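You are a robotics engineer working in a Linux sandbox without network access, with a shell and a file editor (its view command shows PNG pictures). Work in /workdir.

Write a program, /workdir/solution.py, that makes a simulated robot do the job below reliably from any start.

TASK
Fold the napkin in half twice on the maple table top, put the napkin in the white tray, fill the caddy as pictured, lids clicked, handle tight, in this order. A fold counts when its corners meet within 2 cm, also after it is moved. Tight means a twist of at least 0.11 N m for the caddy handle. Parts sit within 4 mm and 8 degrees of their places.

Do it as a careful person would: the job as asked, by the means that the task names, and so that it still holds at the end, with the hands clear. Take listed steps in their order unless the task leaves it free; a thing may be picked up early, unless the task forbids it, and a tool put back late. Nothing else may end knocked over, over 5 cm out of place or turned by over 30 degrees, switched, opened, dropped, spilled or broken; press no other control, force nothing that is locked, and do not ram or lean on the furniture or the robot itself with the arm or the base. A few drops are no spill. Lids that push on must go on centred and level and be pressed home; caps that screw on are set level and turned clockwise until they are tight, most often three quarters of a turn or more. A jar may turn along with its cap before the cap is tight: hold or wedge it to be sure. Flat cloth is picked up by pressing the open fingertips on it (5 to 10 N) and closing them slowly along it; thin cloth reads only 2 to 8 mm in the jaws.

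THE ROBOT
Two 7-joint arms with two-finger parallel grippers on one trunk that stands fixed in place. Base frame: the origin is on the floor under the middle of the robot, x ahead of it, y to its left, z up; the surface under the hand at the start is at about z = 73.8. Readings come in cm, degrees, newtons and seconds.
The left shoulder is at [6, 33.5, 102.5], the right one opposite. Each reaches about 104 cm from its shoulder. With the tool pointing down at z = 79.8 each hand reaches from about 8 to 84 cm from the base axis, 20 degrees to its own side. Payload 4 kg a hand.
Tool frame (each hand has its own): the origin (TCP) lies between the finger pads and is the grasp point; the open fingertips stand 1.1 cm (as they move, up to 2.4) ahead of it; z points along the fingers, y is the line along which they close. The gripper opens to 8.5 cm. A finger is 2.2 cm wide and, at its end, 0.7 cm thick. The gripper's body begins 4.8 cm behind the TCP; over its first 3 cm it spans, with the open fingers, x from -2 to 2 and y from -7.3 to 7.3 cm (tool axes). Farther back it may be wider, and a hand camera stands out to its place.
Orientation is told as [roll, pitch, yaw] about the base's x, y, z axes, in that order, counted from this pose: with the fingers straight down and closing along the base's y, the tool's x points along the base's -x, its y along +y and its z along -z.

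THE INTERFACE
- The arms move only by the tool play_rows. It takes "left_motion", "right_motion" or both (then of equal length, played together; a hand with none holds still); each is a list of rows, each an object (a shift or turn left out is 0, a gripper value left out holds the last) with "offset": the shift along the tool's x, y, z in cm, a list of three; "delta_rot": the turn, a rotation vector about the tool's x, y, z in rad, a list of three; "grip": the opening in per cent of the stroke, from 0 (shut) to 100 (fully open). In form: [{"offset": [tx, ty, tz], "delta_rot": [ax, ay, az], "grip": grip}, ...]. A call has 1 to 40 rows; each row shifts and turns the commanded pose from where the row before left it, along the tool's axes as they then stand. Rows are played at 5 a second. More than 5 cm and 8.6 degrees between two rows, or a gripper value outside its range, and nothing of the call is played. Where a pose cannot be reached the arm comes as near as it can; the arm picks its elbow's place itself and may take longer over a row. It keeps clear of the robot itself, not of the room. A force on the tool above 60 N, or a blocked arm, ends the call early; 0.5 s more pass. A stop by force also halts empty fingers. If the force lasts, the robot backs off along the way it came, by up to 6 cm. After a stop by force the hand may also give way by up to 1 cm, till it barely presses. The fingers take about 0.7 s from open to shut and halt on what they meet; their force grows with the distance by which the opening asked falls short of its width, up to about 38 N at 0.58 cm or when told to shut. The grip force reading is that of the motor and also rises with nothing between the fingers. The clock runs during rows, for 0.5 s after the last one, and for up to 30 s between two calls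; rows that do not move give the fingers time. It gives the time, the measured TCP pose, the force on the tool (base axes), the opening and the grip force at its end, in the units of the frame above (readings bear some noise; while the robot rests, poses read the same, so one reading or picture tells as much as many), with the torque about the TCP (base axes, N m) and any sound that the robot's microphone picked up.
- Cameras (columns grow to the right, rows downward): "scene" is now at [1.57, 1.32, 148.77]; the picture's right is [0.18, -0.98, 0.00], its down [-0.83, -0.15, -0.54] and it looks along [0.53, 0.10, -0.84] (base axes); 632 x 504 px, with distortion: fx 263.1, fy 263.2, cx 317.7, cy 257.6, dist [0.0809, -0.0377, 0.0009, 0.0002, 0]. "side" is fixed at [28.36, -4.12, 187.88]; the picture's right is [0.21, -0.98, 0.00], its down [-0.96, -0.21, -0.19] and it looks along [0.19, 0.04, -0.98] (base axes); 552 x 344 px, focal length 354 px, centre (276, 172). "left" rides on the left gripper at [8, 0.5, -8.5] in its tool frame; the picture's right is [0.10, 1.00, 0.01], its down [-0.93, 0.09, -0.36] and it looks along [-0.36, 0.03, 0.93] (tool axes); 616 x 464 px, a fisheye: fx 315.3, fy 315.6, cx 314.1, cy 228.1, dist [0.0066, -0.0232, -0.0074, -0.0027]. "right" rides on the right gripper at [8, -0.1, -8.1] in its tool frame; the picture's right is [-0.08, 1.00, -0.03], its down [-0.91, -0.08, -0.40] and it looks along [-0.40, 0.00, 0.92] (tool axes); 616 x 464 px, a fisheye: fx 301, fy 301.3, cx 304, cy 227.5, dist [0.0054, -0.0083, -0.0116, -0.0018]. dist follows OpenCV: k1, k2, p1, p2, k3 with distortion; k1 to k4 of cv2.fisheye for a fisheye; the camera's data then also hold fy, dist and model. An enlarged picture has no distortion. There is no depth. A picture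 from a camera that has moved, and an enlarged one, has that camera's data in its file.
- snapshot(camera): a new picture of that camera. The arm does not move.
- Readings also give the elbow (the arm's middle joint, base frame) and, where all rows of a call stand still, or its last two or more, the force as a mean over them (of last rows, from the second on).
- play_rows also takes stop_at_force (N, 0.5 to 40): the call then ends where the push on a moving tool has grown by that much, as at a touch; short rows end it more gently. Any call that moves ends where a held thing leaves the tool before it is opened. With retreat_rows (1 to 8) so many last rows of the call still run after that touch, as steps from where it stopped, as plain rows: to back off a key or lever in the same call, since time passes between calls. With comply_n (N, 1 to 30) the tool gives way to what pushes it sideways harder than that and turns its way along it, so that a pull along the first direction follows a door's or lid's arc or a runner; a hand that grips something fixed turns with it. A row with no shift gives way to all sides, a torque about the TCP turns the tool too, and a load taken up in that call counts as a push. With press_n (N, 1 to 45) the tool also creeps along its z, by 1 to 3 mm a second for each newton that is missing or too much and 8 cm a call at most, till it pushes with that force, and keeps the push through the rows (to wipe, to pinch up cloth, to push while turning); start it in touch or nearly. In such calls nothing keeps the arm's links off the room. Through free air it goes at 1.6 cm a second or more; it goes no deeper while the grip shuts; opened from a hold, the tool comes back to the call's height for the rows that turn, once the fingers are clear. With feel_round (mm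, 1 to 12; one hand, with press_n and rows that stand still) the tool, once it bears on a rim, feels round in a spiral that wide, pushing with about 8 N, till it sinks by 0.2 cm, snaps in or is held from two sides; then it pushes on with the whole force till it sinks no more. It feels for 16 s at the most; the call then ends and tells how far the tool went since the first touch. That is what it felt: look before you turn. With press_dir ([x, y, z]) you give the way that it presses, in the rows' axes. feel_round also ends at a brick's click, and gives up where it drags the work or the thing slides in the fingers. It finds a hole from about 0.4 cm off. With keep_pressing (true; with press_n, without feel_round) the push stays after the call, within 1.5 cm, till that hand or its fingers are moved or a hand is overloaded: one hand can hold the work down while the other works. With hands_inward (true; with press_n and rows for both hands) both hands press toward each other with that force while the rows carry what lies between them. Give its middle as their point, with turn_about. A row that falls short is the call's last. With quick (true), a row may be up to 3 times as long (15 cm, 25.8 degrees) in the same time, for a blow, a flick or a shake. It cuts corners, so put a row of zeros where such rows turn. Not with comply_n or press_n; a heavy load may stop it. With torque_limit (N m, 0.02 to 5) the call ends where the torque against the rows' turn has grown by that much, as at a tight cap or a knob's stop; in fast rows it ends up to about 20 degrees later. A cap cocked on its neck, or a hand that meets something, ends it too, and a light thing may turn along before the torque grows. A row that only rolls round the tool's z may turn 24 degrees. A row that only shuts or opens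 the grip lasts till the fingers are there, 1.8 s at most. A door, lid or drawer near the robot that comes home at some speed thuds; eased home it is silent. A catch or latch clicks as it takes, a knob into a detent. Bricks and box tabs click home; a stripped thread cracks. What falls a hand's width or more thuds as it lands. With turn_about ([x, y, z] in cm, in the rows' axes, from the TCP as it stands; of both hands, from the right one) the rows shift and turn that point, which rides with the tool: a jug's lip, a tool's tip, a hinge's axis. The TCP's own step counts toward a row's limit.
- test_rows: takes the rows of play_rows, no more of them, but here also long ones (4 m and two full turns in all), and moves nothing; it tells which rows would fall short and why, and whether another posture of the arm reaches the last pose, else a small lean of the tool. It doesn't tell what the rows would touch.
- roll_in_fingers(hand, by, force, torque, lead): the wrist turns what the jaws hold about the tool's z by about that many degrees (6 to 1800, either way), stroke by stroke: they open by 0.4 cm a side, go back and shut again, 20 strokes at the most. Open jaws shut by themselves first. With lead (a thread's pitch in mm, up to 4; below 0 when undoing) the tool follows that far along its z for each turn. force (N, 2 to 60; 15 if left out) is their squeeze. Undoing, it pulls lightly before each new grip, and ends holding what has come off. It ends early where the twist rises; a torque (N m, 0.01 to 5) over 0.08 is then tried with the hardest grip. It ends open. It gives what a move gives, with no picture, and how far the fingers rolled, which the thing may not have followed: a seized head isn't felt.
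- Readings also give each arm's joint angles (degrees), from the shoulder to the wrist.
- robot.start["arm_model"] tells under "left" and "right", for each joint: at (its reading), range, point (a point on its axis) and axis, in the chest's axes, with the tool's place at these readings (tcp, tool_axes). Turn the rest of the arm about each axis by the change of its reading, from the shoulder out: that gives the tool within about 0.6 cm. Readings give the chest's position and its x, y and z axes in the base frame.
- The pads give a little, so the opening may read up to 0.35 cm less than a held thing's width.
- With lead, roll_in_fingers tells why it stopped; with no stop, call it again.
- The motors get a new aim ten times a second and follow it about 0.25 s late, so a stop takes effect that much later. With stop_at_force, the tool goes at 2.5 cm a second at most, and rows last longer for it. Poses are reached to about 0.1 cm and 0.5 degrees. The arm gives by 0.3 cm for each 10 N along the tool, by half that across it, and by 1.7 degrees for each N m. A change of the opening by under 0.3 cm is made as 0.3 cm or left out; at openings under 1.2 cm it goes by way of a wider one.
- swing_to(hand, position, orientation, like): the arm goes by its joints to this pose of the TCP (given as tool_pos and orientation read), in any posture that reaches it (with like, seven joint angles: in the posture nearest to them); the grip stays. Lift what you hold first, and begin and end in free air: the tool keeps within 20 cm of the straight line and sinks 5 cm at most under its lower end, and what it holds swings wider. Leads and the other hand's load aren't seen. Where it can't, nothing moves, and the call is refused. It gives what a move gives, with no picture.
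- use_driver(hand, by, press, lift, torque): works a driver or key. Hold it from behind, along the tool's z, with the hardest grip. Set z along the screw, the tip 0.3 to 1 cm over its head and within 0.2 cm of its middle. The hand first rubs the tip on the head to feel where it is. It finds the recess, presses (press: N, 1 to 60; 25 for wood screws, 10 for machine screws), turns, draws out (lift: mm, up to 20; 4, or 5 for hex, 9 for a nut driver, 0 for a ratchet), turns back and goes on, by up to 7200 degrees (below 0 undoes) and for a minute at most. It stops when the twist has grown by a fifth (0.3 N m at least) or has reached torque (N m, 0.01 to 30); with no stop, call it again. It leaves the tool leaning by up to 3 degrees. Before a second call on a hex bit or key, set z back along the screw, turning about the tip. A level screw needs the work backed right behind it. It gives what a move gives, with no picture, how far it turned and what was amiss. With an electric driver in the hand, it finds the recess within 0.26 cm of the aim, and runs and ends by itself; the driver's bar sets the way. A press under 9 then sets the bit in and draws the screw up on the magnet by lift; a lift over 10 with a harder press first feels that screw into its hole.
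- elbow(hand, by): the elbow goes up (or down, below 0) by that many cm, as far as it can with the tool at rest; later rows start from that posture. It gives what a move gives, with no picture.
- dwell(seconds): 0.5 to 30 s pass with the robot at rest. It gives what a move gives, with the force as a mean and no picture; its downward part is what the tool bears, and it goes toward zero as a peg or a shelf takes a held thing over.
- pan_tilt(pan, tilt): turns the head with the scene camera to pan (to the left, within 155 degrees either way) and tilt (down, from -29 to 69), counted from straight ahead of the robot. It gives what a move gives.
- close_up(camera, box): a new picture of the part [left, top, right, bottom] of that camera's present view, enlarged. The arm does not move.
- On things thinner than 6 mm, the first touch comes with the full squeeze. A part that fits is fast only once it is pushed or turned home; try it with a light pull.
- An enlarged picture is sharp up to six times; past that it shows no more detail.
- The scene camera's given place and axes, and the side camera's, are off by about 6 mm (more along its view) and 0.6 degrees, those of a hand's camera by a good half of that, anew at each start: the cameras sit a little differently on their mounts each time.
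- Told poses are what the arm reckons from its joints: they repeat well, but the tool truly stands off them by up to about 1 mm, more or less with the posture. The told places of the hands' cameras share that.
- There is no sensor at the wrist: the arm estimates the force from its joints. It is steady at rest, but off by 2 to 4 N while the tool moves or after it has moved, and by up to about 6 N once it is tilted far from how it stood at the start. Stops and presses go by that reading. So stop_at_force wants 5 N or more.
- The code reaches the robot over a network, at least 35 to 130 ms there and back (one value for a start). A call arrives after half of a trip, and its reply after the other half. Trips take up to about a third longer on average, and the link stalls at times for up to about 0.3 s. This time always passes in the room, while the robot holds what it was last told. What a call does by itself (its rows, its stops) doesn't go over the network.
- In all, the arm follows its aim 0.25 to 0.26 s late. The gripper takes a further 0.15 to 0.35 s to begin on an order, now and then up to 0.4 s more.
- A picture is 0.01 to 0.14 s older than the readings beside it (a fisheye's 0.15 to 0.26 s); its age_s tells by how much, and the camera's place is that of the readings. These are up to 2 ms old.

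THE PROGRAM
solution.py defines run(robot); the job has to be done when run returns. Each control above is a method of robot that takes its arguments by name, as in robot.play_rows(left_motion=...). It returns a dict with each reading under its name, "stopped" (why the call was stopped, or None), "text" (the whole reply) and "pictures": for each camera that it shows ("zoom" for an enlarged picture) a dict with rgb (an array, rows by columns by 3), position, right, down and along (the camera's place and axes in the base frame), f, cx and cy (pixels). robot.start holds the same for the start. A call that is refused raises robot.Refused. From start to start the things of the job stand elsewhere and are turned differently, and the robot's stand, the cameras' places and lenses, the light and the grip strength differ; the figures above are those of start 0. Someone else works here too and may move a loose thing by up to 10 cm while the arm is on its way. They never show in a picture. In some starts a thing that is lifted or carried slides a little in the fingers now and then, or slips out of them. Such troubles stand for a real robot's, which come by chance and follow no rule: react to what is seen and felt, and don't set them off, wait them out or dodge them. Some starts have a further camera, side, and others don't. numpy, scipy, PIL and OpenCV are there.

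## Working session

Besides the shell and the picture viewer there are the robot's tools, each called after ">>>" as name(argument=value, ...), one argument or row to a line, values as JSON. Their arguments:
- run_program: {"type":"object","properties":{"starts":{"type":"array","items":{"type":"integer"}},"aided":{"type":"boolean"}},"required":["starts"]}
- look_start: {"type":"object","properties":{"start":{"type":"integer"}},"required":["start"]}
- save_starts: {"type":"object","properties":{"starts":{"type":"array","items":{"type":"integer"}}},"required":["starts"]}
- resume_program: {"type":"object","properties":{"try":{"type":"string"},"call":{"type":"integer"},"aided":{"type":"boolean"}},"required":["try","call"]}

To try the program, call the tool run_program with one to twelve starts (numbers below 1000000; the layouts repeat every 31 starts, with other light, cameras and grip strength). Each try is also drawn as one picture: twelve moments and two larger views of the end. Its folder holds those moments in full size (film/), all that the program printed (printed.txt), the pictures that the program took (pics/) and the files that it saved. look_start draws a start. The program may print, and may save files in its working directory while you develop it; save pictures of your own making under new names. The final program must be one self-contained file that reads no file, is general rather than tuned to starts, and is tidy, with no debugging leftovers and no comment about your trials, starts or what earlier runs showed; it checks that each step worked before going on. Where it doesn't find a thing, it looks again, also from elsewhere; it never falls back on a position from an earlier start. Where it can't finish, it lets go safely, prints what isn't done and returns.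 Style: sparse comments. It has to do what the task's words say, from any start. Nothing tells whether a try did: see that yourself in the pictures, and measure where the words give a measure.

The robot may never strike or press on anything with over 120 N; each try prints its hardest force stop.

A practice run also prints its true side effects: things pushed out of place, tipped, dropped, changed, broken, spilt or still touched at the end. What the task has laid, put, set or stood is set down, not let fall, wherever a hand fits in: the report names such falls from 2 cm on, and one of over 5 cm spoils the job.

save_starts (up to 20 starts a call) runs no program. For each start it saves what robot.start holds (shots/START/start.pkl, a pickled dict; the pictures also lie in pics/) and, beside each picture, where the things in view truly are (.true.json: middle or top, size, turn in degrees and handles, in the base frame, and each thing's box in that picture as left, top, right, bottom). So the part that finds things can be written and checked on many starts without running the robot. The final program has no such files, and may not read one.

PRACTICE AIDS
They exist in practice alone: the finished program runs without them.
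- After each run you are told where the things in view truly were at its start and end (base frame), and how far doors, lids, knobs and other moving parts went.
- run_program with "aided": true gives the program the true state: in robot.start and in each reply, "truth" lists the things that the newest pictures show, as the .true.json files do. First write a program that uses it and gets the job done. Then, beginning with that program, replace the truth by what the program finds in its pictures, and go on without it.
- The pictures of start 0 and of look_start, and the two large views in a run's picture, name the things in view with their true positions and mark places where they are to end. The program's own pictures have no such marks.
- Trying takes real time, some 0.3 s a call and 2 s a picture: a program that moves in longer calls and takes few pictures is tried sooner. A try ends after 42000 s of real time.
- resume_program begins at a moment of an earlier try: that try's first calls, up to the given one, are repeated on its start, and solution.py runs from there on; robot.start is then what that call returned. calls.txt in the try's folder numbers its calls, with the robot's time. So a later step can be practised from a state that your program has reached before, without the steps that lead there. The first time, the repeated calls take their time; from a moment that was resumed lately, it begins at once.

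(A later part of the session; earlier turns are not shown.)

```bash
cd /workdir && sed -n 640,915p src/i_napkin.py
```

```text
                    options.append((plan.cost - hold.worth, arm, plan, hold))
            cost, arm, plan, hold = min(options, key=lambda option: option[0], default=[np.inf] * 4)
            if cost > 250:
                break
            log('take', round(cost), plan.pinches[arm][2:], 'proper' * (hold.side == arm.side))  # DEV
            if holder and not self.misses:
                draper.carry(dict(xy=draper.station.xy + 2.5 * unit(plan.pinches[arm].xy - draper.station.xy)))
            try:
                draper.pinch(plan, hold.inward + 90 * arm.side)
                self.merits[arm] = 50 * (hold.side == arm.side)
                return True
            except Missed:
                self.misses.append(plan.pinches[arm].xy)
                self.glance() if holder else self.look()
        return False

    def take_hem(self):
        """Pinch two neighbouring corners at once, where they lie free."""
        if self.site.cloth.near_corners():
            first, second = self.site.cloth.near_corners()
            pinches = [self.corner_hold(first, 1).pinch, self.corner_hold(second, 0).pinch]
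            plan = min(self.plan(*pinches), self.plan(*pinches[::-1]), key=lambda plan: plan.cost)
            if plan.cost < 120 and self.is_free(np.array([pinch.xy for pinch in pinches])).all():
                with contextlib.suppress(Missed):
                    self.draper.pinch(plan)
        return bool(self.draper.held)

    def draw_in(self, side, depth, height):
        """Pull the napkin along the lane until all of it, or a corner for the free hand, is on the table."""
        table, held = self.site.table, self.draper.held
        for _ in range(7):
            self.glance()
            tail = table.local(self.site.cloth.spots)[:, 0].min()
            if tail > 0.8 or len(held) == 1 and self.holds(next(iter(held)).other)[0].worth > 80:
                break
            depth += (2 if len(held) == 2 else 3.5) - tail
            depth, height = min(depth, 31), height + max(0, depth - 31) / 0.7
            self.draper.carry(dict(xy=table.spot(depth, side), height=height), speed=1.5)

    def trail(self, first, last):
        """Let the napkin hang from one hand and draw it over the table's edge along the lane."""
        table, lane = self.site.table, self.lane()
        channel = table.spot(0, lane + first)[0] - STAND_FRONT
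        self.draper.hang(lane + first, 44, -np.clip(channel - 2, 4, 8))
        self.draper.carry(dict(height=34), dict(xy=table.spot(4, lane + first), height=24),
                          dict(xy=table.spot(14, lane + (first + last) / 2), height=14),
                          dict(xy=table.spot(30, lane + last), height=9, pitch=-10))
        self.draw_in(lane + last, 30, 9)

    def drape(self, widest, depth):
        """Let the napkin hang taut between both hands and lay it out along the lane, unless it is bunched up."""
        draper, lane = self.draper, self.lane()
        draper.hang(lane - 14 + np.clip(draper.station.span, 20, 28) / 2, 33, 8)
        draper.stretch(widest)
        if draper.station.span < 21:
            draper.let_go([min(draper.held, key=self.merits.get)])
            return
        excess = max(0, draper.station.span - NAPKIN)
        depth, height = depth - 0.3 * excess, 4.5 + 0.8 * excess
        draper.carry(dict(xy=self.site.table.spot(-5, lane)))
        draper.drag_in(lane, depth, height)
        self.draw_in(lane, depth, height)

    def shift_aside(self):
        """Lay the napkin out lengthwise, off the parts that it hides or crowds."""
        site, table, lane = self.site, self.site.table, self.lane()
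        avoid = np.vstack([self.hidden] + [site.parts[name].xy for name in self.strays(self.claims)] * 100)

        def covers(sides):
            start, end = table.spot(4, lane + sides[0]), table.spot(33, lane + sides[1])
            return np.sum(np.abs((avoid - start) @ perp(unit(end - start))) < 9)

        if self.take_corner():
            self.trail(*min(itertools.product((0, -9, 9), (11, 0, -10)), key=covers))
            self.draper.lay_down()

    def open_hem(self):
        """The near corners of the draped napkin; none if an edge is turned over, which shortens the hem."""
        cloth = self.site.cloth
        pair = cloth.near_corners() if len(self.draper.held) == 2 and cloth.area > 0.6 * NAPKIN ** 2 else ()
        return pair if pair and norm(pair[0].xy - pair[1].xy) > WHOLE_HEM else ()

    def free_one_hand(self):
        """Keep the better hold, or the one that leaves the other hand a good one."""
        draper = self.draper
        weaker = min(draper.held, key=lambda arm: self.holds(arm.other)[0].worth + self.merits[arm])
        if draper.station.span > NAPKIN:
            draper.carry(dict(span=NAPKIN + 2, height=draper.station.height - 0.4 * (draper.station.span - NAPKIN)))
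        draper.let_go([weaker])

    def hand_over(self):
        """Pass the napkin from hand to hand while it lies doubled; once it lies singly, that would only twist it."""
        draper = self.draper
        for _ in range(4):
            if len(draper.held) == 2:
                self.free_one_hand()
            if not self.take_corner():
                break
            self.folds = 0
            if len(draper.held) == 2:
                with contextlib.suppress(Slipped):
                    self.drape(41, 25)
            if len(draper.held) == 1:
                self.trail(*next(iter(draper.held)).side * np.array([-4, 7]))
            if not draper.held or self.site.cloth.area > 0.56 * NAPKIN ** 2 and draper.station.span < 34:
                break
            self.merits = {arm: merit - 8 for arm, merit in self.merits.items()}

    def free_length(self):
        """How much cloth lies between the hands and the near hem; None unless both hold it squarely by their corners."""
        table, station = self.site.table, self.draper.station
        lengths = np.array([(station.xy - corner.xy) @ table.inward for corner in self.open_hem()])
        log('lengths', lengths, 'span %.1f' % station.span, 'side', np.array([(c.xy - station.xy) @ table.leftward for c in self.open_hem()]))  # DEV
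        return lengths.mean() if station.span > WHOLE_HEM and np.abs(lengths - FREE_LENGTH).max() < 0.9 else None

    def place_for(self, kind, draper, surcharge=lambda place: 0):
        """Where along the table's edge a hand best takes overhanging corners; only the left one can tow to the tray."""
        table, lane, bot = self.site.table, self.lane(), self.site.bot
        choices = itertools.product(bot.arms, range(6, 29, 2)) if kind is Turner else itertools.product([bot.left], range(-16, 29, 2))
        places = [kind(draper, arm, table.spot(-kind.OVERHANG, lane + arm.side * side), table.yaw + arm.side * kind.SKEW)
                  for arm, side in choices]
        costs = [place.cost() + surcharge(place) + 0.3 * abs(table.local(place.corner)[1] - lane) for place in places]
        log('place', kind.__name__, places[np.argmin(costs)].arm.name, round(table.local(places[np.argmin(costs)].corner)[1]), round(min(costs)))  # DEV
        return places[np.argmin(costs)]

    def packet(self):
        """The folded napkin, if its corners meet. Plies that do not meet make it too large or break its checks."""
        packet = self.site.cloth.packet(self.site.table.yaw)
        excess = np.array([packet.length - NAPKIN / max(1, self.folds), packet.depth - NAPKIN / 2])
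        if self.folds == 2 and self.site.in_tray(self.site.cloth.spots.mean(0), -4.):
            is_neat = np.abs(excess).max() < 3 and packet.area > 0.2 * NAPKIN ** 2
        else:
            droop = 1.5 * (self.site.table.local(packet.hem)[:, 0].max() < -1)
            is_neat = (np.all(excess > (-1.2, -1.2 - droop)) and excess.max() < 1.7
                       and packet.flatness > 0.5 and packet.area > 0.92 * packet.length * packet.depth)
        return packet if self.folds and is_neat else None

    def fold_once(self, length):
        """Draw half of the napkin in and carry its hem back, so that both hems hang over the table's edge alike."""
        draper, table = self.draper, self.site.table
        self.place = self.place_for(Turner, draper)
        side = table.local(self.place.corner + NAPKIN / 2 * self.place.frame[0])[1]
        draper.hang(side, 33)
        draper.drag_in(side, length - 3)
        self.glance()
        corners(self.site, 'half')  # DEV
        depths, sides = table.local(self.site.cloth.spots).T
        sides = np.clip(sides[np.abs(depths - 3) < 2] - side, -17, 17)
        side += np.clip((sides.min(initial=0) + sides.max(initial=0)) / 2, -1, 1)
        draper.carry(*(dict(xy=table.spot(inward, side), height=height, pitch=-10) for inward, height in BACK_ARCH), speed=1.5)
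        corners(self.site, 'down')  # DEV
        draper.drop_hem()
        self.folds = 1
        corners(self.site, 'opened')  # DEV
        self.slide_strip(np.array([table.spot(-4.6, side + end * NAPKIN / 2) for end in (1, -1)]))

    def slide_strip(self, hem):
        """Bring the once folded napkin to where one end overhangs, pressing nearer to the end that has farther to go."""
        table, side = self.site.table, self.place.arm.side
        corner, far = hem[::side]
        yaw = heading(hem[0] - hem[1]) - 90
        spin = wrap(table.yaw + side * Turner.SKEW - yaw)
        amiss = np.array([0, NAPKIN * way(Turner.SKEW)[1]]) - Turner.OVERHANG - table.local(hem[::side])[:, 0]
        offset = (far - corner) * (1 + abs(amiss[1]) / np.abs(amiss).sum()) / 3 + 9 * way(yaw)
        along = (self.place.corner - corner) @ table.leftward
        goal = corner + spun((amiss[0] + 0.15 * np.sign(amiss[0]), along * (abs(along) > 1.5)), table.yaw) + spun(offset, spin)
        self.draper.slide(corner + offset, yaw + 90, [(goal, spin)])

    def fold_again(self, strip):
        self.place = self.place or self.place_for(Turner, self.draper)
        table, arm = self.site.table, self.place.arm
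        corner, target = strip.hem[::arm.side]
        askew = wrap(strip.yaw - table.yaw) - arm.side * Turner.SKEW
        inward, along = table.local(corner) - table.local(self.place.corner)
        if -0.45 < inward < 0.35 and abs(along) < 2.5 and abs(askew) < 3:
            self.place = None
            Turner(self.draper, arm, corner, strip.yaw).turn_over(target)
            self.folds, self.corners_toward = 2, strip.yaw - 135 * arm.side
        else:
            self.slide_strip(strip.hem - max(0, NAPKIN / 2 - strip.depth) * way(strip.yaw))

    def into_tray(self, square):
        """Slide the napkin's corners over the table's edge, turned so that they lie on the left, and tow it from there."""
        site, table = self.site, self.site.table
        site.look_at_tray()
        middle = square.hem.mean(0) + 8.2 * way(square.yaw)
        toward = self.corners_toward + wrap(square.yaw + 45 - self.corners_toward, 90)
        spin = wrap(table.yaw + Tower.SKEW + 135 - toward)
        place = self.place_for(Tower, self.draper)
        here = Tower(self.draper, place.arm, square.hem[0], square.yaw)
        if site.in_tray(middle, -4.):
            self.draper.slide(middle, square.yaw, [(site.tray.xy, wrap(site.tray.yaw - square.yaw, 90))])
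        elif site.in_tray(middle, 4.):
            self.folds = 0
        elif abs(spin) < 10 and abs((here.corner - place.corner) @ table.inward) < 0.5 and here.cost() < place.cost() + 25:
            here.tow()
        else:
            halfway = [(table.spot(10, self.lane()), spin / 2)] * int(abs(spin) > 45)
            goal = place.corner + (square.length / 2, 8.2) @ place.frame
            self.draper.slide(middle, square.yaw, [*halfway, (goal, spin)])
            self.corners_toward = toward + spin

    def look(self):
        site = self.site
        if self.folds:
            site.park()
            site.look_at_cloth(site.table.spot(12, self.lane()), 32)
            site.look_at_cloth(site.cloth.spots.mean(0), 17)
        else:
            site.survey()
        self.hidden = self.hidden[site.cloth.read(site.cloth.mask, self.hidden) > 0.5]
        snapshot(self.site); p = self.site.cloth.packet(self.site.table.yaw)  # DEV
        log('packet', self.site.table.local(p.hem).round(1).tolist(), np.round(p[2:], 2)) if self.folds else 0  # DEV
        corner_zoom(site) if self.folds == 2 else 0  # DEV

    def glance(self):
        self.site.look_at_cloth(self.site.table.spot(17, self.lane()))
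        snapshot(self.site)  # DEV

    def start_over(self):
        if not self.clear_lane():
            self.shift_aside()
        elif not self.folds and self.hems_taken < 3 and self.take_hem():
            self.hems_taken += 1
            self.drape(NAPKIN, 29.8)
            if not self.open_hem():
                self.hems_taken += 1
            elif length := self.free_length():
                self.fold_once(length)
        else:
            self.hems_taken = 0
            self.hand_over()
        self.put_down()

    def is_hanging(self):
        station = self.draper.station
        return bool(self.draper.held) and (station.height > 20 or self.site.table.local(station.xy)[0] < 15)

    def put_down(self):
        """Lay down what is still held; where it hangs, draw it onto the table first."""
        draper = self.draper
        with contextlib.suppress(Trouble):
            if self.is_hanging() and len(draper.held) == 2:
                draper.let_go([min(draper.held, key=lambda arm: arm.tip[2])])
            if self.is_hanging():
                self.trail(0, 0)
        with contextlib.suppress(Trouble):
            if self.is_hanging():
                draper.carry(dict(xy=self.site.table.spot(25, self.lane()), height=8))
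        if draper.held:
            draper.lay_down()

    def is_done(self):
        return bool(self.folds == 2 and self.packet()) and self.site.in_tray(self.site.cloth.spots, 0.).mean() > 0.97

    def fold_away(self):
        """Take the napkin on step by step, each time from how it is seen to lie."""
        stages = []
        for _ in range(60):
            stages.append(self.folds)
            packet = self.packet() if stages[-10:] != [self.folds] * 10 else None
            try:
                if packet:
                    (self.fold_again if self.folds == 1 else self.into_tray)(packet)
                else:
                    self.start_over()
            except Trouble as trouble:
                print(f'{trouble}; looking again')
                self.put_down()
            self.look()
            if self.is_done():
                return
            if SPY.over(): break  # DEV
        raise Trouble('the napkin does not lie folded in the tray')
```

```bash
cd /workdir && ls runs | tail -12; ls runs/116_start26 runs/116_start26/pics | head -100; tail -30 runs/116_start26/printed.txt | cut -c1-200
```

```text
115_start19
115_start23
115_start5
115_start8
116_start0
116_start1
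116_start12
116_start19
116_start22
116_start26
116_start29
116_start7
runs/116_start26:
calls.txt
corner_14.pkl
corner_15.pkl
corner_16.pkl
film
film.png
log.txt
pics
printed.txt
solution.py
state_0.pkl
state_1.pkl
state_10.pkl
state_11.pkl
state_12.pkl
state_13.pkl
state_14.pkl
state_15.pkl
state_16.pkl
state_2.pkl
state_3.pkl
state_4.pkl
state_5.pkl
state_6.pkl
state_7.pkl
state_8.pkl
state_9.pkl
view_0.pkl
view_1.pkl
view_10.pkl
view_11.pkl
view_12.pkl
view_13.pkl
view_14.pkl
view_15.pkl
view_16.pkl
view_2.pkl
view_3.pkl
view_4.pkl
view_5.pkl
view_6.pkl
view_7.pkl
view_8.pkl
view_9.pkl

runs/116_start26/pics:
000_left.json
000_left.png
000_right.json
000_right.png
000_scene.json
000_scene.png
000_side.json
000_side.png
004_scene.json
004_scene.png
005_zoom.json
005_zoom.png
006_zoom.json
006_zoom.png
007_zoom.json
007_zoom.png
008_zoom.json
008_zoom.png
009_zoom.json
009_zoom.png
010_zoom.json
010_zoom.png
011_zoom.json
011_zoom.png
012_zoom.json
012_zoom.png
020_right.json
020_right.png
022_right.json
022_right.png
025_right.json
025_right.png
027_right.json
027_right.png
030_right.json
030_right.png
035_right.json
035_right.png
044_right.json
044_right.png
049_right.json
049_right.png
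058_right.json
058_right.png
062_right.json
062_right.png
080_zoom.json
080_zoom.png
096_zoom.json
096_zoom.png
117_zoom.json
117_zoom.png
124_scene.json
```

```bash
cd /workdir && cat dev/devlib.py dev/t3.py dev/t6.py dev/mk.sh dev/final.sh dev/s3.sh dev/g.py dev/vw.py dev/ed.py
```

```text
# ---- dev helpers ----
import time, pickle, os, re
_LOG = open('log.txt', 'w', buffering=1)
np.set_printoptions(precision=2, suppress=True, linewidth=200)
def log(*a): _LOG.write(' '.join(map(str,a))+'\n')
def print(*a): log('PRINT',SPY.n,*a)
class Spy:
    def __init__(s, robot):
        s._r = robot; s.Refused = robot.Refused; s.n = 0; s.t0 = time.time(); s.truth = {}
        s.resumed = None
        s.start = robot.start
        if 'arm_model' not in robot.start or robot.start.get('time_s', 1) > 0:
            k = int(re.search(r'start(\d+)', os.getcwd()).group(1))
            s.start = pickle.load(open(f'/workdir/dev/starts/{k}.pkl', 'rb')); s.resumed = robot.start
        else:
            k = int(re.search(r'start(\d+)', os.getcwd()).group(1))
            pickle.dump(dict(robot.start), open(f'/workdir/dev/starts/{k}.pkl', 'wb'))
        s.k = k; s.begin = s.now = robot.start.get('time_s', 0)
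        for t in (s.start.get('truth') or []) + (robot.start.get('truth') or []): s.truth[t['name']] = t
    def over(s): return s.now > s.begin + P.get('cap', 600)
    def __getattr__(s, name):
        def f(**kw):
            t = time.time(); s.n += 1
            try: o = getattr(s._r, name)(**kw)
            except s.Refused as e:
                log(f'  #{s.n} {name} REFUSED {e}'); raise
            if s.resumed is not None and not s.begin: s.begin = o.get('time_s', 0)
            s.now = o.get('time_s', s.now)
            for th in o.get('truth') or []: s.truth[th['name']] = th
            hs = [h for h in ('left', 'right') if h + '_motion' in kw or kw.get('hand') == h]
            ex = ' '.join(f"{h[0].upper()} {o[h+'_tool_pos']} {o[h+'_orientation']} F{o[h+'_force']} g{o[h+'_finger_gap']} j{[round(x) for x in o[h+'_joint angles']]}" for h in hs if h + '_tool_pos' in o)
            opt = {k: v for k, v in kw.items() if 'motion' not in k and k not in ('hand', 'position', 'orientation', 'like')}
            log(f"  #{s.n} {name} {opt or ''} r{time.time()-t:.1f} t{o.get('time_s','')} {ex} {(o.get('stopped') or '')[:150]}")
            return o
        return f
def dev_bot(robot):
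    global SPY
    SPY = Spy(robot); bot = Bot(SPY)
    if SPY.resumed is not None:
        bot.state.update(SPY.resumed)
        if 'left_tool_pos' not in SPY.resumed: bot.wait(0.5)
        bot.look('scene')
    return bot
def nap(tag=''):
    n = SPY.truth.get('napkin')
    if n: log('NAP', tag, n['own_corners'], 'open', n['lies_open'], 'top', n['top_z'], {k: v for k, v in n.items() if k not in ('own_corners', 'lies_open', 'top_z', 'box', 'name', 'corners')})
    return n and np.array(n['own_corners'])

FS=[]
_fi=Folder.__init__
def _finit(s,p): _fi(s,p); FS[:]=[s]
Folder.__init__=_finit
def checkpoint(site,tag):
    """state for resume_program"""
    b=site.bot; plain=lambda s:s and tuple(s)
    d=dict(errors=b.errors,whites=b.whites,wood=b.wood,table=dict(site.table.__dict__),caddy=plain(site.caddy),tray=plain(site.tray),parts={n:tuple(p) for n,p in site.parts.items()},
           fitted=site.fitted,ahead=site.ahead,arm=site.arm.name,heap=site.heap,n=SPY.n,F=[(f.folds,f.place and (f.place.arm.name,f.place.corner,f.place.yaw+90*f.place.arm.side),f.corners_toward) for f in FS])
    pickle.dump(d,open(f'state_{tag}.pkl','wb'))
def restore(site,path):
    d=pickle.load(open(path,'rb')); b=site.bot
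    b.errors,b.whites,b.wood=d['errors'],d['whites'],d['wood']; site.table=Table.__new__(Table); site.table.__dict__.update(d['table'])
    site.caddy,site.tray=Sighting(*d['caddy']),Sighting(*d['tray']); site.parts={n:Sighting(*p) for n,p in d['parts'].items()}
    site.fitted,site.ahead,site.arm,site.heap=d['fitted'],d['ahead'],getattr(b,d['arm']),d['heap']; SPY.n+=d['n']
def check(site):
    T=SPY.truth
    nm=lambda n:'caddy handle' if n[1]=='wooden' else n[1]+(' sprinkle shaker' if n[0].endswith('shaker') else ' shaker lid')
    if T: log('CHECK z %.2f'%(site.table.z-T['maple table top']['top'][2]),len(site.parts),np.array([norm(p.xy-T[nm(n)]['centre'][:2]) for n,p in site.parts.items() if nm(n) in T]))
def guarded(f):
    def run(robot):
        try: f(dev_bot(robot))
        except Exception:
            import traceback; log(traceback.format_exc())
    return run
SHOTS=[0]
def snapshot(site):
    """table-aligned top view with mask outline and corners"""
    tb,c=site.table,site.cloth; k=0.14
    S,Tt=np.meshgrid(np.arange(42,-4,-k),np.arange(80,20,-k),indexing='ij')
    xy=tb.corner+S[...,None]*tb.inward+Tt[...,None]*tb.leftward
    im=c.view.sample(np.dstack([xy,np.full(S.shape,tb.z+.2)])).copy()
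    m=c.read(c.mask,xy)>0.5; im[m&~ndimage.binary_erosion(m)]=(0,255,0)
    px=lambda p:tuple(int(v) for v in ((np.array([42,80])-tb.local(p))/k)[::-1])
    for q in c.corners: cv2.circle(im,px(q.xy),7,(255,0,0),1)
    n=SPY.truth.get('napkin')
    if n:
        cs=np.array(n['own_corners'])
        for i,p in enumerate(cs): cv2.putText(im,str(i),px(p),0,0.45,(255,255,0),1)
        D=np.linalg.norm(cs[:,None]-cs,axis=2)
        log('NAP',SHOTS[0],'call',SPY.n,n['lies_open'],*((' '.join('%.1f,%.1f,%.1f'%(*tb.local(p),p[2]-tb.z) for p in cs),'near',np.sort(D,1)[:,1].round(1),'spread %.1f'%D.max()) if np.sort(D,1)[:,1].max()<6 else ()))
    cv2.imwrite(f'pics/9{SHOTS[0]:02d}.png',im[:,:,::-1]); checkpoint(site,SHOTS[0]); dump(site,SHOTS[0]); SHOTS[0]+=1
def dump(site,tag):
    d=dict(site.cloth.view.__dict__); d['rgb']=cv2.imencode('.jpg',d['rgb'],[cv2.IMWRITE_JPEG_QUALITY,98,cv2.IMWRITE_JPEG_SAMPLING_FACTOR,cv2.IMWRITE_JPEG_SAMPLING_FACTOR_444])[1]
    pickle.dump((d,SPY.truth.get('napkin')),open(f'view_{tag}.pkl','wb'))
def resumed(bot,run,tag):
    site=Site(bot); restore(site,f'/workdir/runs/{run}/state_{tag}.pkl'); site.survey(); SHOTS[0]=10*(tag//10+1)
    F=Folder(Picker(site))
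    for f in pickle.load(open(f'/workdir/runs/{run}/state_{tag}.pkl','rb')).get('F',[]):
        F.folds,F.corners_toward=f[0],f[2]; F.place=f[1] and Turner(F.draper,getattr(bot,f[1][0]),*f[1][1:])
    return site,F
def hanging(site,tag='HANG',arms=None):
    if not SPY.truth: return
    b=site.bot; tb=site.table; m=np.mean([a.tip for a in arms or b.arms],0); keep(b.zoom('scene',m-7*UP,16))
    log(tag,' '.join('%.1f,%.1f,%.1f'%(*(tb.local(p)-tb.local(m)),p[2]-m[2]) for p in np.array(SPY.truth['napkin']['own_corners'])))

import json
P={}
def params(**d):
    q=json.load(open('/workdir/dev/queue.json')); P.update(d)
    if q: P.update(q[0]); log('PARAMS',q[0]); json.dump(q[1:],open('/workdir/dev/queue.json','w'))
KEPT=[0]
def keep(view,flip=False):
    cv2.imwrite(f'pics/k{KEPT[0]:02d}.png',view.rgb[::-1,::-1,::-1] if flip else view.rgb[:,:,::-1]); KEPT[0]+=1
def lag(site):
    if not P.get('lag'): return
    b=site.bot; b.wait(0.5); c=np.array(SPY.truth['napkin']['own_corners']); log(' lag',np.linalg.norm(c-b.right.tip,axis=1).round(1),b.left.gap,b.right.gap)
def lag2(site,tag=''):
    b=site.bot; b.wait(0.5); c=site.table.local(np.array(SPY.truth['napkin']['own_corners']))
    log(' ',tag,'len %.1f lag %.1f %.1f across %.1f %.1f s %.1f %.1f mid %.1f'%(c[0,1]-c[1,1],c[3,1]-c[0,1],c[1,1]-c[2,1],c[3,0]-c[0,0],c[2,0]-c[1,0],c[0,0],c[1,0],c[:,1].mean()-site.table.local(b.right.tip)[1]),b.left.gap,b.right.gap)
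def ridge(site):
    if SPY.truth: keep(site.bot.zoom('scene',(site.bot.left.tip+site.bot.right.tip)/2,14))
def corners(site,tag=''):
    if not SPY.truth: return
    site.bot.look('scene'); tb=site.table
    log(' ',tag,' '.join('%.1f,%.1f,%.1f'%(*tb.local(p),p[2]-tb.z) for p in np.array(SPY.truth['napkin']['own_corners'])),'g',site.bot.left.gap,site.bot.right.gap,'call',SPY.n)
def verdict(site):
    if not SPY.truth: return
    site.park(); site.bot.look('scene'); T=SPY.truth; c=T['sprinkle caddy']; z=T['maple table top']['top'][2]; c0=[t for t in SPY.start['truth'] if t['name']=='sprinkle caddy'][0]
    f=lambda n,xy:'%.2f/%.1f'%(norm(np.array(T[n]['centre'][:2])-xy),T[n]['centre'][2]-z) if n in T else '?'
    yaw=site.caddy.yaw+wrap(c['yaw']-site.caddy.yaw,90); w=lambda k:np.array(c['centre'][:2])+spun(WELLS[k],yaw)
    log('END caddy %.1f %d'%(norm(np.subtract(c['centre'],c0['centre'])),wrap(c['yaw']-c0['yaw'])),'H',f('caddy handle',c['centre'][:2]),'S',*[f(k+' sprinkle shaker',w(k)) for k in WELLS],'L',*[f(k+' shaker lid',w(k)) for k in WELLS])
def corner_zoom(site):
    if not SPY.truth: return
    c=np.array(SPY.truth['napkin']['own_corners']); v=site.bot.zoom('scene',c.mean(0),5); keep(v)
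    d=dict(v.__dict__); d['rgb']=cv2.imencode('.png',d['rgb'])[1]; pickle.dump((d,c),open(f'corner_{SHOTS[0]-1}.pkl','wb'))
@guarded
def run(bot):
    P['cap']=560
    site=Site(bot)
    site.explore(); site.feel_table(); site.calibrate(); check(site); snapshot(site)
    p=Picker(site); F=Folder(p); log('lane',F.lane())
    try: F.fold_away(); log('NAPKIN DONE',SPY.now)
    except Trouble as t: log('NAPKIN FAILED',t); return
    keep(bot.zoom('scene',at(site.tray.xy,site.table.z),17))
    try: Assembly(p).build()
    finally: verdict(site); keep(bot.zoom('scene',at(site.caddy.xy,site.table.z+3),12))
@guarded
def run(bot):
    P['cap']=330
    site=Site(bot)
    site.explore(); site.feel_table(); site.calibrate(); check(site); snapshot(site)
    p=Picker(site); F=Folder(p); log('lane',F.lane())
    while not F.clear_lane() and not SPY.over(): F.shift_aside(); F.look()
    F.look()
    try: F.hand_over()
    except Trouble as t: log('TROUBLE',t)
#!/bin/bash
# mk.sh exp.py : library + dev helpers + experiment -> solution.py
cd /workdir; cat src/*.py dev/devlib.py "$@" > solution.py; python3 -m py_compile solution.py
#!/bin/bash
cd /workdir; cat src/*.py | grep -v '# DEV$' > solution.py; python3 -m py_compile solution.py; wc solution.py
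#!/bin/bash
# s3.sh n [width] : very compact stories
cd /workdir; dev/s2.sh $1 9999 | sed -E 's/\| beneath[^|]*//g; s/\| opened[^|]*/|fold1/g; s/\| taken [^|]* g ([0-9.]+) ([0-9.]+) c([0-9]+)/|take \1 \2 c\3/g; s/\|packet [^ ]+ /|pk /g; s/\|lane[^|]*//; s/\|pull[^|]*\|N[^|]*\|arc[^|]*/|fold2/g; s/\|lengths ([0-9.]+ [0-9.]+)[^|]*/|len \1/g; s/place T([a-z])[a-z]+ /T\1 /g; s/P [0-9]+ ([LR]),[-0-9.]+,[0-9.]+,([0-9.]+)(,R,[^|]*)?/\1\2/g; s/\|track ([0-9]+ [0-9]+)[^|]*/|tow \1/g; s/N([0-9]+) 0\.(5|4)[0-9]* near ([0-9.]+) ([0-9.]+) ([0-9.]+) [0-9.]+ spread [0-9.]+/N\1 \3,\4,\5/g; s/near [0-9. ]+spread/spr/g; s/\|N([0-9]+) 0\./ \1:./g; s/\|twists[^|]* ([-0-9.]+)/|tw \1/g' | cut -c1-${2:-1800}
# g.py run:tag,tag.. ... : grid of table-aligned snapshots
import sys,cv2,numpy as np,os
exec(open('dev/vw.py').read())
ims=[]
for a in sys.argv[1:]:
    run,tags=a.split(':')
    for t in tags.split(','):
        site,tr=load(run,int(t)); tb,c=site.table,site.cloth; k=0.19
        S,Tt=np.meshgrid(np.arange(42,-4,-k),np.arange(76,16,-k),indexing='ij')
        xy=tb.corner+S[...,None]*tb.inward+Tt[...,None]*tb.leftward
        im=c.view.sample(np.dstack([xy,np.full(S.shape,tb.z+.2)])).copy()
        m=c.read(c.mask,xy)>0.5; im[m&~ndimage.binary_erosion(m)]=(0,255,0)
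        px=lambda p:tuple(int(v) for v in ((np.array([42,76])-tb.local(p))/k)[::-1])
        for q in c.corners: cv2.circle(im,px(q.xy),7,(255,0,0),1)
        for i,p in enumerate(tr['own_corners'] if tr else []): cv2.putText(im,str(i),px(np.array(p)),0,0.45,(255,255,0),1)
        cv2.putText(im,f'{run[9:]}/{t}',(2,12),0,0.45,(255,255,255),1); ims.append(im)
while len(ims)%5 and len(ims)>5: ims.append(ims[0]*0)
cv2.imwrite('pics/m.png',np.vstack([np.hstack(ims[i:i+5]) for i in range(0,len(ims),5)])[:,:,::-1])
# offline: load(run,tag) -> site with .cloth, truth
import pickle,glob,types
src=''.join(open(f).read() for f in sorted(glob.glob('/workdir/src/*.py')))
exec(compile(src,'src','exec'))
np.set_printoptions(precision=2,suppress=True,linewidth=200)
def log(*a): pass
def snapshot(*a): pass
class Fake:
    Refused=KeyError
    def __init__(s,k): s.start=pickle.load(open(f'/workdir/dev/starts/{k}.pkl','rb'))
def load(run,tag):
    k=int(run.split('start')[1]); bot=Bot(Fake(k)); site=Site(bot); b=bot
    d=pickle.load(open(f'/workdir/runs/{run}/state_{tag}.pkl','rb'))
    b.errors,b.whites,b.wood=d['errors'],d['whites'],d['wood']; site.table=Table.__new__(Table); site.table.__dict__.update(d['table'])
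    site.caddy,site.tray=Sighting(*d['caddy']),Sighting(*d['tray']); site.parts={n:Sighting(*p) for n,p in d['parts'].items()}
    site.fitted,site.ahead,site.arm,site.heap=d['fitted'],d['ahead'],getattr(b,d['arm']),d['heap']
    v,truth=pickle.load(open(f'/workdir/runs/{run}/view_{tag}.pkl','rb')); v['rgb']=cv2.imdecode(v['rgb'],1)
    view=View.__new__(View); view.__dict__.update(v)
    site.cloth=Cloth(site,view,site.table.spot(17,48),36)
    return site,truth
def sub(path,a,b,n=1):
    path='/workdir/src/'+[f for f in __import__('os').listdir('/workdir/src') if f.startswith(path)][0] if len(path)==1 else path
    s=open(path).read(); assert s.count(a)>=1,(path,a); open(path,'w').write(s.replace(a,b) if n==0 else s.replace(a,b,n))
def swap(path,first,after,new):
    """replace from `first` up to (not including) `after`"""
    path='/workdir/src/'+[f for f in __import__('os').listdir('/workdir/src') if f.startswith(path)][0] if len(path)==1 else path
    s=open(path).read(); i=s.index(first); j=s.index(after,i) if after else len(s); open(path,'w').write(s[:i]+new+s[j:])
```

```bash
cd /workdir && grep -v '^  #' runs/116_start26/log.txt | tail -32 | cut -c1-200; ls runs/116_start26/pics | grep right.png | tr '\n' ' '; cat src/d_find.py | sed -n 1,140p
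```

```text
slid ('lid', 'yellow') None
PRINT 517 the yellow lid slid in the fingers; trying again
slid ('lid', 'yellow') None
PRINT 542 the yellow lid slid in the fingers; trying again
slid ('lid', 'yellow') None
PRINT 567 the yellow lid slid in the fingers; trying again
slid ('lid', 'yellow') None
PRINT 592 the yellow lid slid in the fingers; trying again
slid ('lid', 'yellow') None
END caddy 0.1 1 H 0.00/7.0 S 0.12/3.8 0.21/3.8 0.11/3.8 0.08/3.8 L 48.85/30.6 0.21/6.8 0.11/6.8 0.08/6.8
Traceback (most recent call last):
  File "solution.py", line 2803, in run
    try: f(dev_bot(robot))
         ~^^^^^^^^^^^^^^^^
  File "solution.py", line 2877, in run
    try: Assembly(p).build()
         ~~~~~~~~~~~~~~~~~^^
  File "solution.py", line 1654, in build
    self.picker.persist(step, colour)
    ~~~~~~~~~~~~~~~~~~~^^^^^^^^^^^^^^
  File "solution.py", line 1449, in persist
    return step(*arguments)
  File "solution.py", line 1646, in close_shaker
    self.set_lid(colour)
    ~~~~~~~~~~~~^^^^^^^^
  File "solution.py", line 1616, in set_lid
    view, seat = self.bring(lambda: at(site.well(colour), top), [shaker])
                 ~~~~~~~~~~^^^^^^^^^^^^^^^^^^^^^^^^^^^^^^^^^^^^^^^^^^^^^^
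  File "solution.py", line 1487, in bring
    raise Trouble(f'the {title(picker.name)} slid in the fingers')
<run_path>.Trouble: the yellow lid slid in the fingers

000_right.png 020_right.png 022_right.png 025_right.png 027_right.png 030_right.png 035_right.png 044_right.png 049_right.png 058_right.png 062_right.png 291_right.png 302_right.png 304_right.png 316_right.png 321_right.png 326_right.png 334_right.png 341_right.png 349_right.png 356_right.png 364_right.png 371_right.png 378_right.png 394_right.png 413_right.png 423_right.png 427_right.png 429_right.png 436_right.png 440_right.png 443_right.png 450_right.png 454_right.png 456_right.png 463_right.png 468_right.png 470_right.png 477_right.png 481_right.png 483_right.png 494_right.png 499_right.png 501_right.png 513_right.png 517_right.png 519_right.png 532_right.png 536_right.png 538_right.png 557_right.png 561_right.png 563_right.png 582_right.png 586_right.png 588_right.png 607_right.png 611_right.png 613_right.png 632_right.png 636_right.png 638_right.png 657_right.png 661_right.png 663_right.png 

LID_RADIUS, LID_HEIGHT = 1.95, 1.4
SHAKER_RADIUS, SHAKER_HEIGHT = 1.8, 6.
CADDY_HALF, CADDY_HEIGHT = 6.5, 2.4
TRAY_HALF, TRAY_HEIGHT = 10.75, 2.
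HANDLE_RADIUS, HANDLE_LENGTH = 1.4, 9.2
WELLS = {'yellow': (3.4, 3.4), 'purple': (3.4, -3.4), 'blue': (-3.4, -3.4), 'pink': (-3.4, 3.4)}
LID_PROFILE = [(-0.7, 1.8), (-0.55, 1.95), (0.7, 1.95)]
HANDLE_PROFILE = [(-4.6, 0.95), (-4.15, 1.4), (-2.5, 1.4), (-2., 0.72), (2.3, 0.72), (3.1, 1.3), (4.6, 1.4)]
FILLING_PROFILE = [(-2.3, 1.7), (2.3, 1.7)]
DOT = Outline.circle(0.27, 10)
DOTS = sum((DOT.placed(0.88 * way(60 * i)) for i in range(6)), DOT)
RING = Outline.circle(2.5) + Outline.circle(1.92, 24)
CADDY = sum((RING.placed(well) for well in WELLS.values()), Outline.square(CADDY_HALF, 0.6))
TRAY = Outline.square(TRAY_HALF, 2.)

Sighting = collections.namedtuple('Sighting', 'xy yaw score shade foot', defaults=[1., 0j, 0.])


def within(middle, radius):
    return lambda view, xy, z: np.linalg.norm(xy - middle[:2], axis=-1) < radius


def shade_of(view, outline, z):
    shades = tint(view.sample(lifted(outline.points, z))) - view.white
    return np.median(shades.real) + 1j * np.median(shades.imag)


def has_colour(view, shade, colour):
    if colour == 'wooden':
        return is_warm(shade)
    if colour == 'yellow':
        return (shade.imag > max(0.42, view.wood.imag + 0.12)) & (hue_gap(shade, colour) < 25)
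    return (np.abs(shade) > 0.1) & (hue_gap(shade, colour) < 35)


def find_shakers(view, middle, half, top, allowed):
    """Shakers are known by the seven holes in their white tops."""
    photo = Photo(view, middle, half, top)
    turned = np.array([photo.match(DOTS.placed(yaw=yaw)) for yaw in range(0, 60, 10)])
    score = (0.7 * turned.max(0) + 0.3 * photo.match(Outline.circle(1.55))) * allowed(view, photo.xy, top)
    found = []
    for xy, cell, quality in photo.peaks(score, 0.35, 6):
        xy, yaw, share = snap(view, DOTS, xy, 10 * turned.argmax(0)[cell], top, 0.15)
        shade = (shade_of(view, DOTS.placed(xy, yaw, -0.17), top)
                 - shade_of(view, Outline.circle(1.36).placed(xy), top))
        if share > 0.5 and abs(shade) > 0.05:
            found.append(Sighting(xy, yaw, quality, shade))
    return found


def lid_outline(view, xy, top):
    return Outline.turned_body(LID_PROFILE, at(xy, top - LID_HEIGHT / 2), -UP, view.eye, top)


def find_lids(view, middle, half, top, allowed):
    """Lids are smooth discs of a strong colour."""
    photo = Photo(view, middle, half, top)
    shade = photo.tint
    cool = (np.abs(shade) > 0.12) & (np.abs(wrap(np.degrees(np.angle(shade)) + 85)) < 100)
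    plain = photo.mean((cool | has_colour(view, shade, 'yellow')) * np.clip(1.6 - 2 * photo.busy, 0, 1), 1.5)
    rim = np.maximum(photo.match(Outline.circle(1.85)), photo.match(Outline.circle(1.95)))
    found = []
    for xy, _, quality in photo.peaks(plain * rim * allowed(view, photo.xy, top), 0.2, 8):
        xy, _, share = snap(view, lid_outline(view, xy, top), xy, 0, top, 0.4, turns=False)
        if share > 0.4:
            found.append(Sighting(xy, 0., (quality + share) / 2, shade_of(view, Outline.circle(1.).placed(xy), top)))
    return found


def by_colour(sightings):
    """Give each colour the sighting that suits it best."""
    if not sightings:
        return {}
    gaps = np.array([[hue_gap(s.shade, colour) for colour in HUES] for s in sightings])
    worth = (np.array([s.score for s in sightings])[:, None] + 0.5 - gaps / 80) * (gaps < 35)
    rows, columns = optimize.linear_sum_assignment(-worth)
    return {list(HUES)[c]: sightings[r] for r, c in zip(rows, columns) if worth[r, c] > 0}


def find_caddy(view, middle, half, top, allowed):
    """The caddy's place, with its yaw from the colours of its rings."""
    photo = Photo(view, middle, half, top, 0.12)
    turned = np.array([photo.match(CADDY.placed(yaw=yaw)) for yaw in range(0, 90, 3)])
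    best = None
    for xy, cell, _ in photo.peaks(turned.max(0) * allowed(view, photo.xy, top), 0.15, 3):
        xy, yaw, share = snap(view, CADDY, xy, 3 * turned.argmax(0)[cell], top, 0.25)

        def agreement(yaw):
            rings = [tint(view.sample(lifted(Outline.circle(2.25).placed(xy + spun(well, yaw)).points, top)))
                     for well in WELLS.values()]
            return sum(np.mean((hue_gap(ring - view.white, colour) < 40) & (np.abs(ring - view.white) > 0.08))
                       for ring, colour in zip(rings, WELLS)) / 4

        yaw = max((yaw + 90 * k for k in range(4)), key=agreement)
        if share > 0.25 and agreement(yaw) > 0.35 and (best is None or share > best.score):
            best = Sighting(xy, wrap(yaw), share)
    return best


def find_lying(view, middle, half, z, allowed, profile, colour):
    """A turned body on its side; its yaw points from its top to its foot."""
    def outline(xy, yaw, cell):
        return Outline.turned_body(profile, at(xy, z), at(way(yaw), 0), view.eye, z, 110, cell)

    def matches(photo, centre, yaws, likely, count):
        turned = np.array([photo.match(outline(centre, yaw, 0.05)) for yaw in yaws])
        return [Sighting(xy, yaws[turned.argmax(0)[cell]], quality)
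                for xy, cell, quality in photo.peaks(turned.max(0) * likely, 0., count)]

    def fit(xy, yaw):
        photo = Photo(view, xy, 9, z, floor=0.2)
        best = matches(photo, xy, yaw + np.arange(-8, 9, 2), within(xy, 1.5)(view, photo.xy, z), 1)[0]
        xy, more, share = snap(view, outline(best.xy, best.yaw, 0.02), best.xy, 0, z, 0.25)
        return Sighting(xy, wrap(best.yaw + more), (best.score + share) / 2)

    blocks = int(np.ceil(half / 11))
    steps = (np.arange(blocks) * 2 + 1 - blocks) * half / blocks
    guesses = []
    for centre in np.array(list(itertools.product(steps, steps))) + middle:
        photo = Photo(view, centre, half / blocks + 6, z, 0.12, floor=0.2)
        likely = allowed(view, photo.xy, z) & (photo.mean(has_colour(view, photo.tint, colour), 0.6) > 0.8)
        likely &= np.abs(photo.xy - centre).max(2) <= half / blocks
        if likely.any():
            guesses += matches(photo, centre, np.arange(0, 180, 6), likely, 3)
    guesses = sorted(guesses, key=lambda guess: -guess.score)[:5]
    fits = [fit(guess.xy, guess.yaw + flip) for guess in guesses if guess.score > 0.05 for flip in (0, 180)]
    return max((body for body in fits if body.score > 0.4), key=lambda body: body.score, default=None)


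def find_lying_shaker(view, middle, half, z, allowed, colour):
    """A shaker on its side shows its coloured filling, with the white top beyond one end."""
    filling = find_lying(view, middle, half, z, allowed, FILLING_PROFILE, colour)
    if not filling:
        return None

    def paleness(yaw):
        arch = 1.5 * way(np.arange(40, 141, 10)).T @ [at(way(yaw + 90), 0), UP]
        return max(np.median(view.sample(at(filling.xy - back * way(yaw), z) + arch).min(1)) for back in (3.3, 3.45, 3.6))
```

```bash
cd /workdir && python3 -c "
import cv2,numpy as np
ims=[cv2.imread(f'runs/116_start26/pics/{n}_right.png') for n in (657,661,663,443)]
cv2.imwrite('pics/m.png',np.vstack([np.hstack(ims[:2]),np.hstack(ims[2:])]))
"; cat src/c_sight.py | sed -n 1,60p
```

```text
HUES = {'yellow': 80, 'purple': -60, 'blue': -153, 'pink': -18}


def tint(rgb):
    """Colour without brightness, as a complex number whose angle is the hue."""
    logs = np.log(np.asarray(rgb, np.float32) + 8)
    return logs[..., 0] - logs[..., 1] + 1j * (logs[..., 1] - logs[..., 2])


def hue_gap(shade, colour):
    return np.abs(wrap(np.degrees(np.angle(shade)) - HUES[colour]))


def is_warm(shade):
    return (np.abs(shade) > 0.16) & (np.abs(np.degrees(np.angle(shade)) - 50) < 38)


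def white_of(rgb):
    pixels = rgb[::4, ::4].reshape(-1, 3)
    pixels = pixels[(pixels.max(1) < 250) & (pixels.max(1) > 0)]
    pale = pixels.min(1)
    return tint(np.median(pixels[pale >= np.percentile(pale, 92)], axis=0))


def stitch(whole, tiles):
    """One large sharp picture from enlarged parts of the same view."""
    def matrix(view):
        return np.array([[view.focal[0], 0, view.centre[0]], [0, view.focal[1], view.centre[1]], [0, 0, 1]]) @ view.axes

    wide = copy.copy(whole)
    wide.model = wide.dist = None
    wide.focal, wide.centre, wide.size = whole.focal * 4, whole.centre * 4, whole.size * 4
    wide.rgb = np.zeros((wide.size[1], wide.size[0], 3), np.uint8)
    grid = np.stack(np.meshgrid(*[np.linspace(0.03, 0.97, 40)] * 2), -1)
    for tile in tiles:
        points = tile.eye + 100 * tile.rays(grid * tile.size)
        wanted, given = whole.sample(points).mean(-1), tile.sample(points).mean(-1) + 0.5
        gain = 0.9 * np.median((wanted / given)[given >= np.median(given)])
        cv2.warpPerspective(cv2.convertScaleAbs(tile.rgb, alpha=gain), matrix(wide) @ np.linalg.inv(matrix(tile)),
                            tuple(wide.size.tolist()), dst=wide.rgb, borderMode=cv2.BORDER_TRANSPARENT)
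    return wide


class Outline:
    """Edge points of a level figure with their outward normals, both as complex numbers."""

    def __init__(self, points, normals):
        self.points, self.normals = points, normals

    def __add__(self, other):
        return Outline(np.r_[self.points, other.points], np.r_[self.normals, other.normals])

    def placed(self, xy=(0., 0.), yaw=0., grow=0.):
        spin = np.exp(1j * np.radians(yaw))
        return Outline((self.points + grow * self.normals) * spin + complex(*xy[:2]), self.normals * spin)

    @staticmethod
    def circle(radius, count=48):
```

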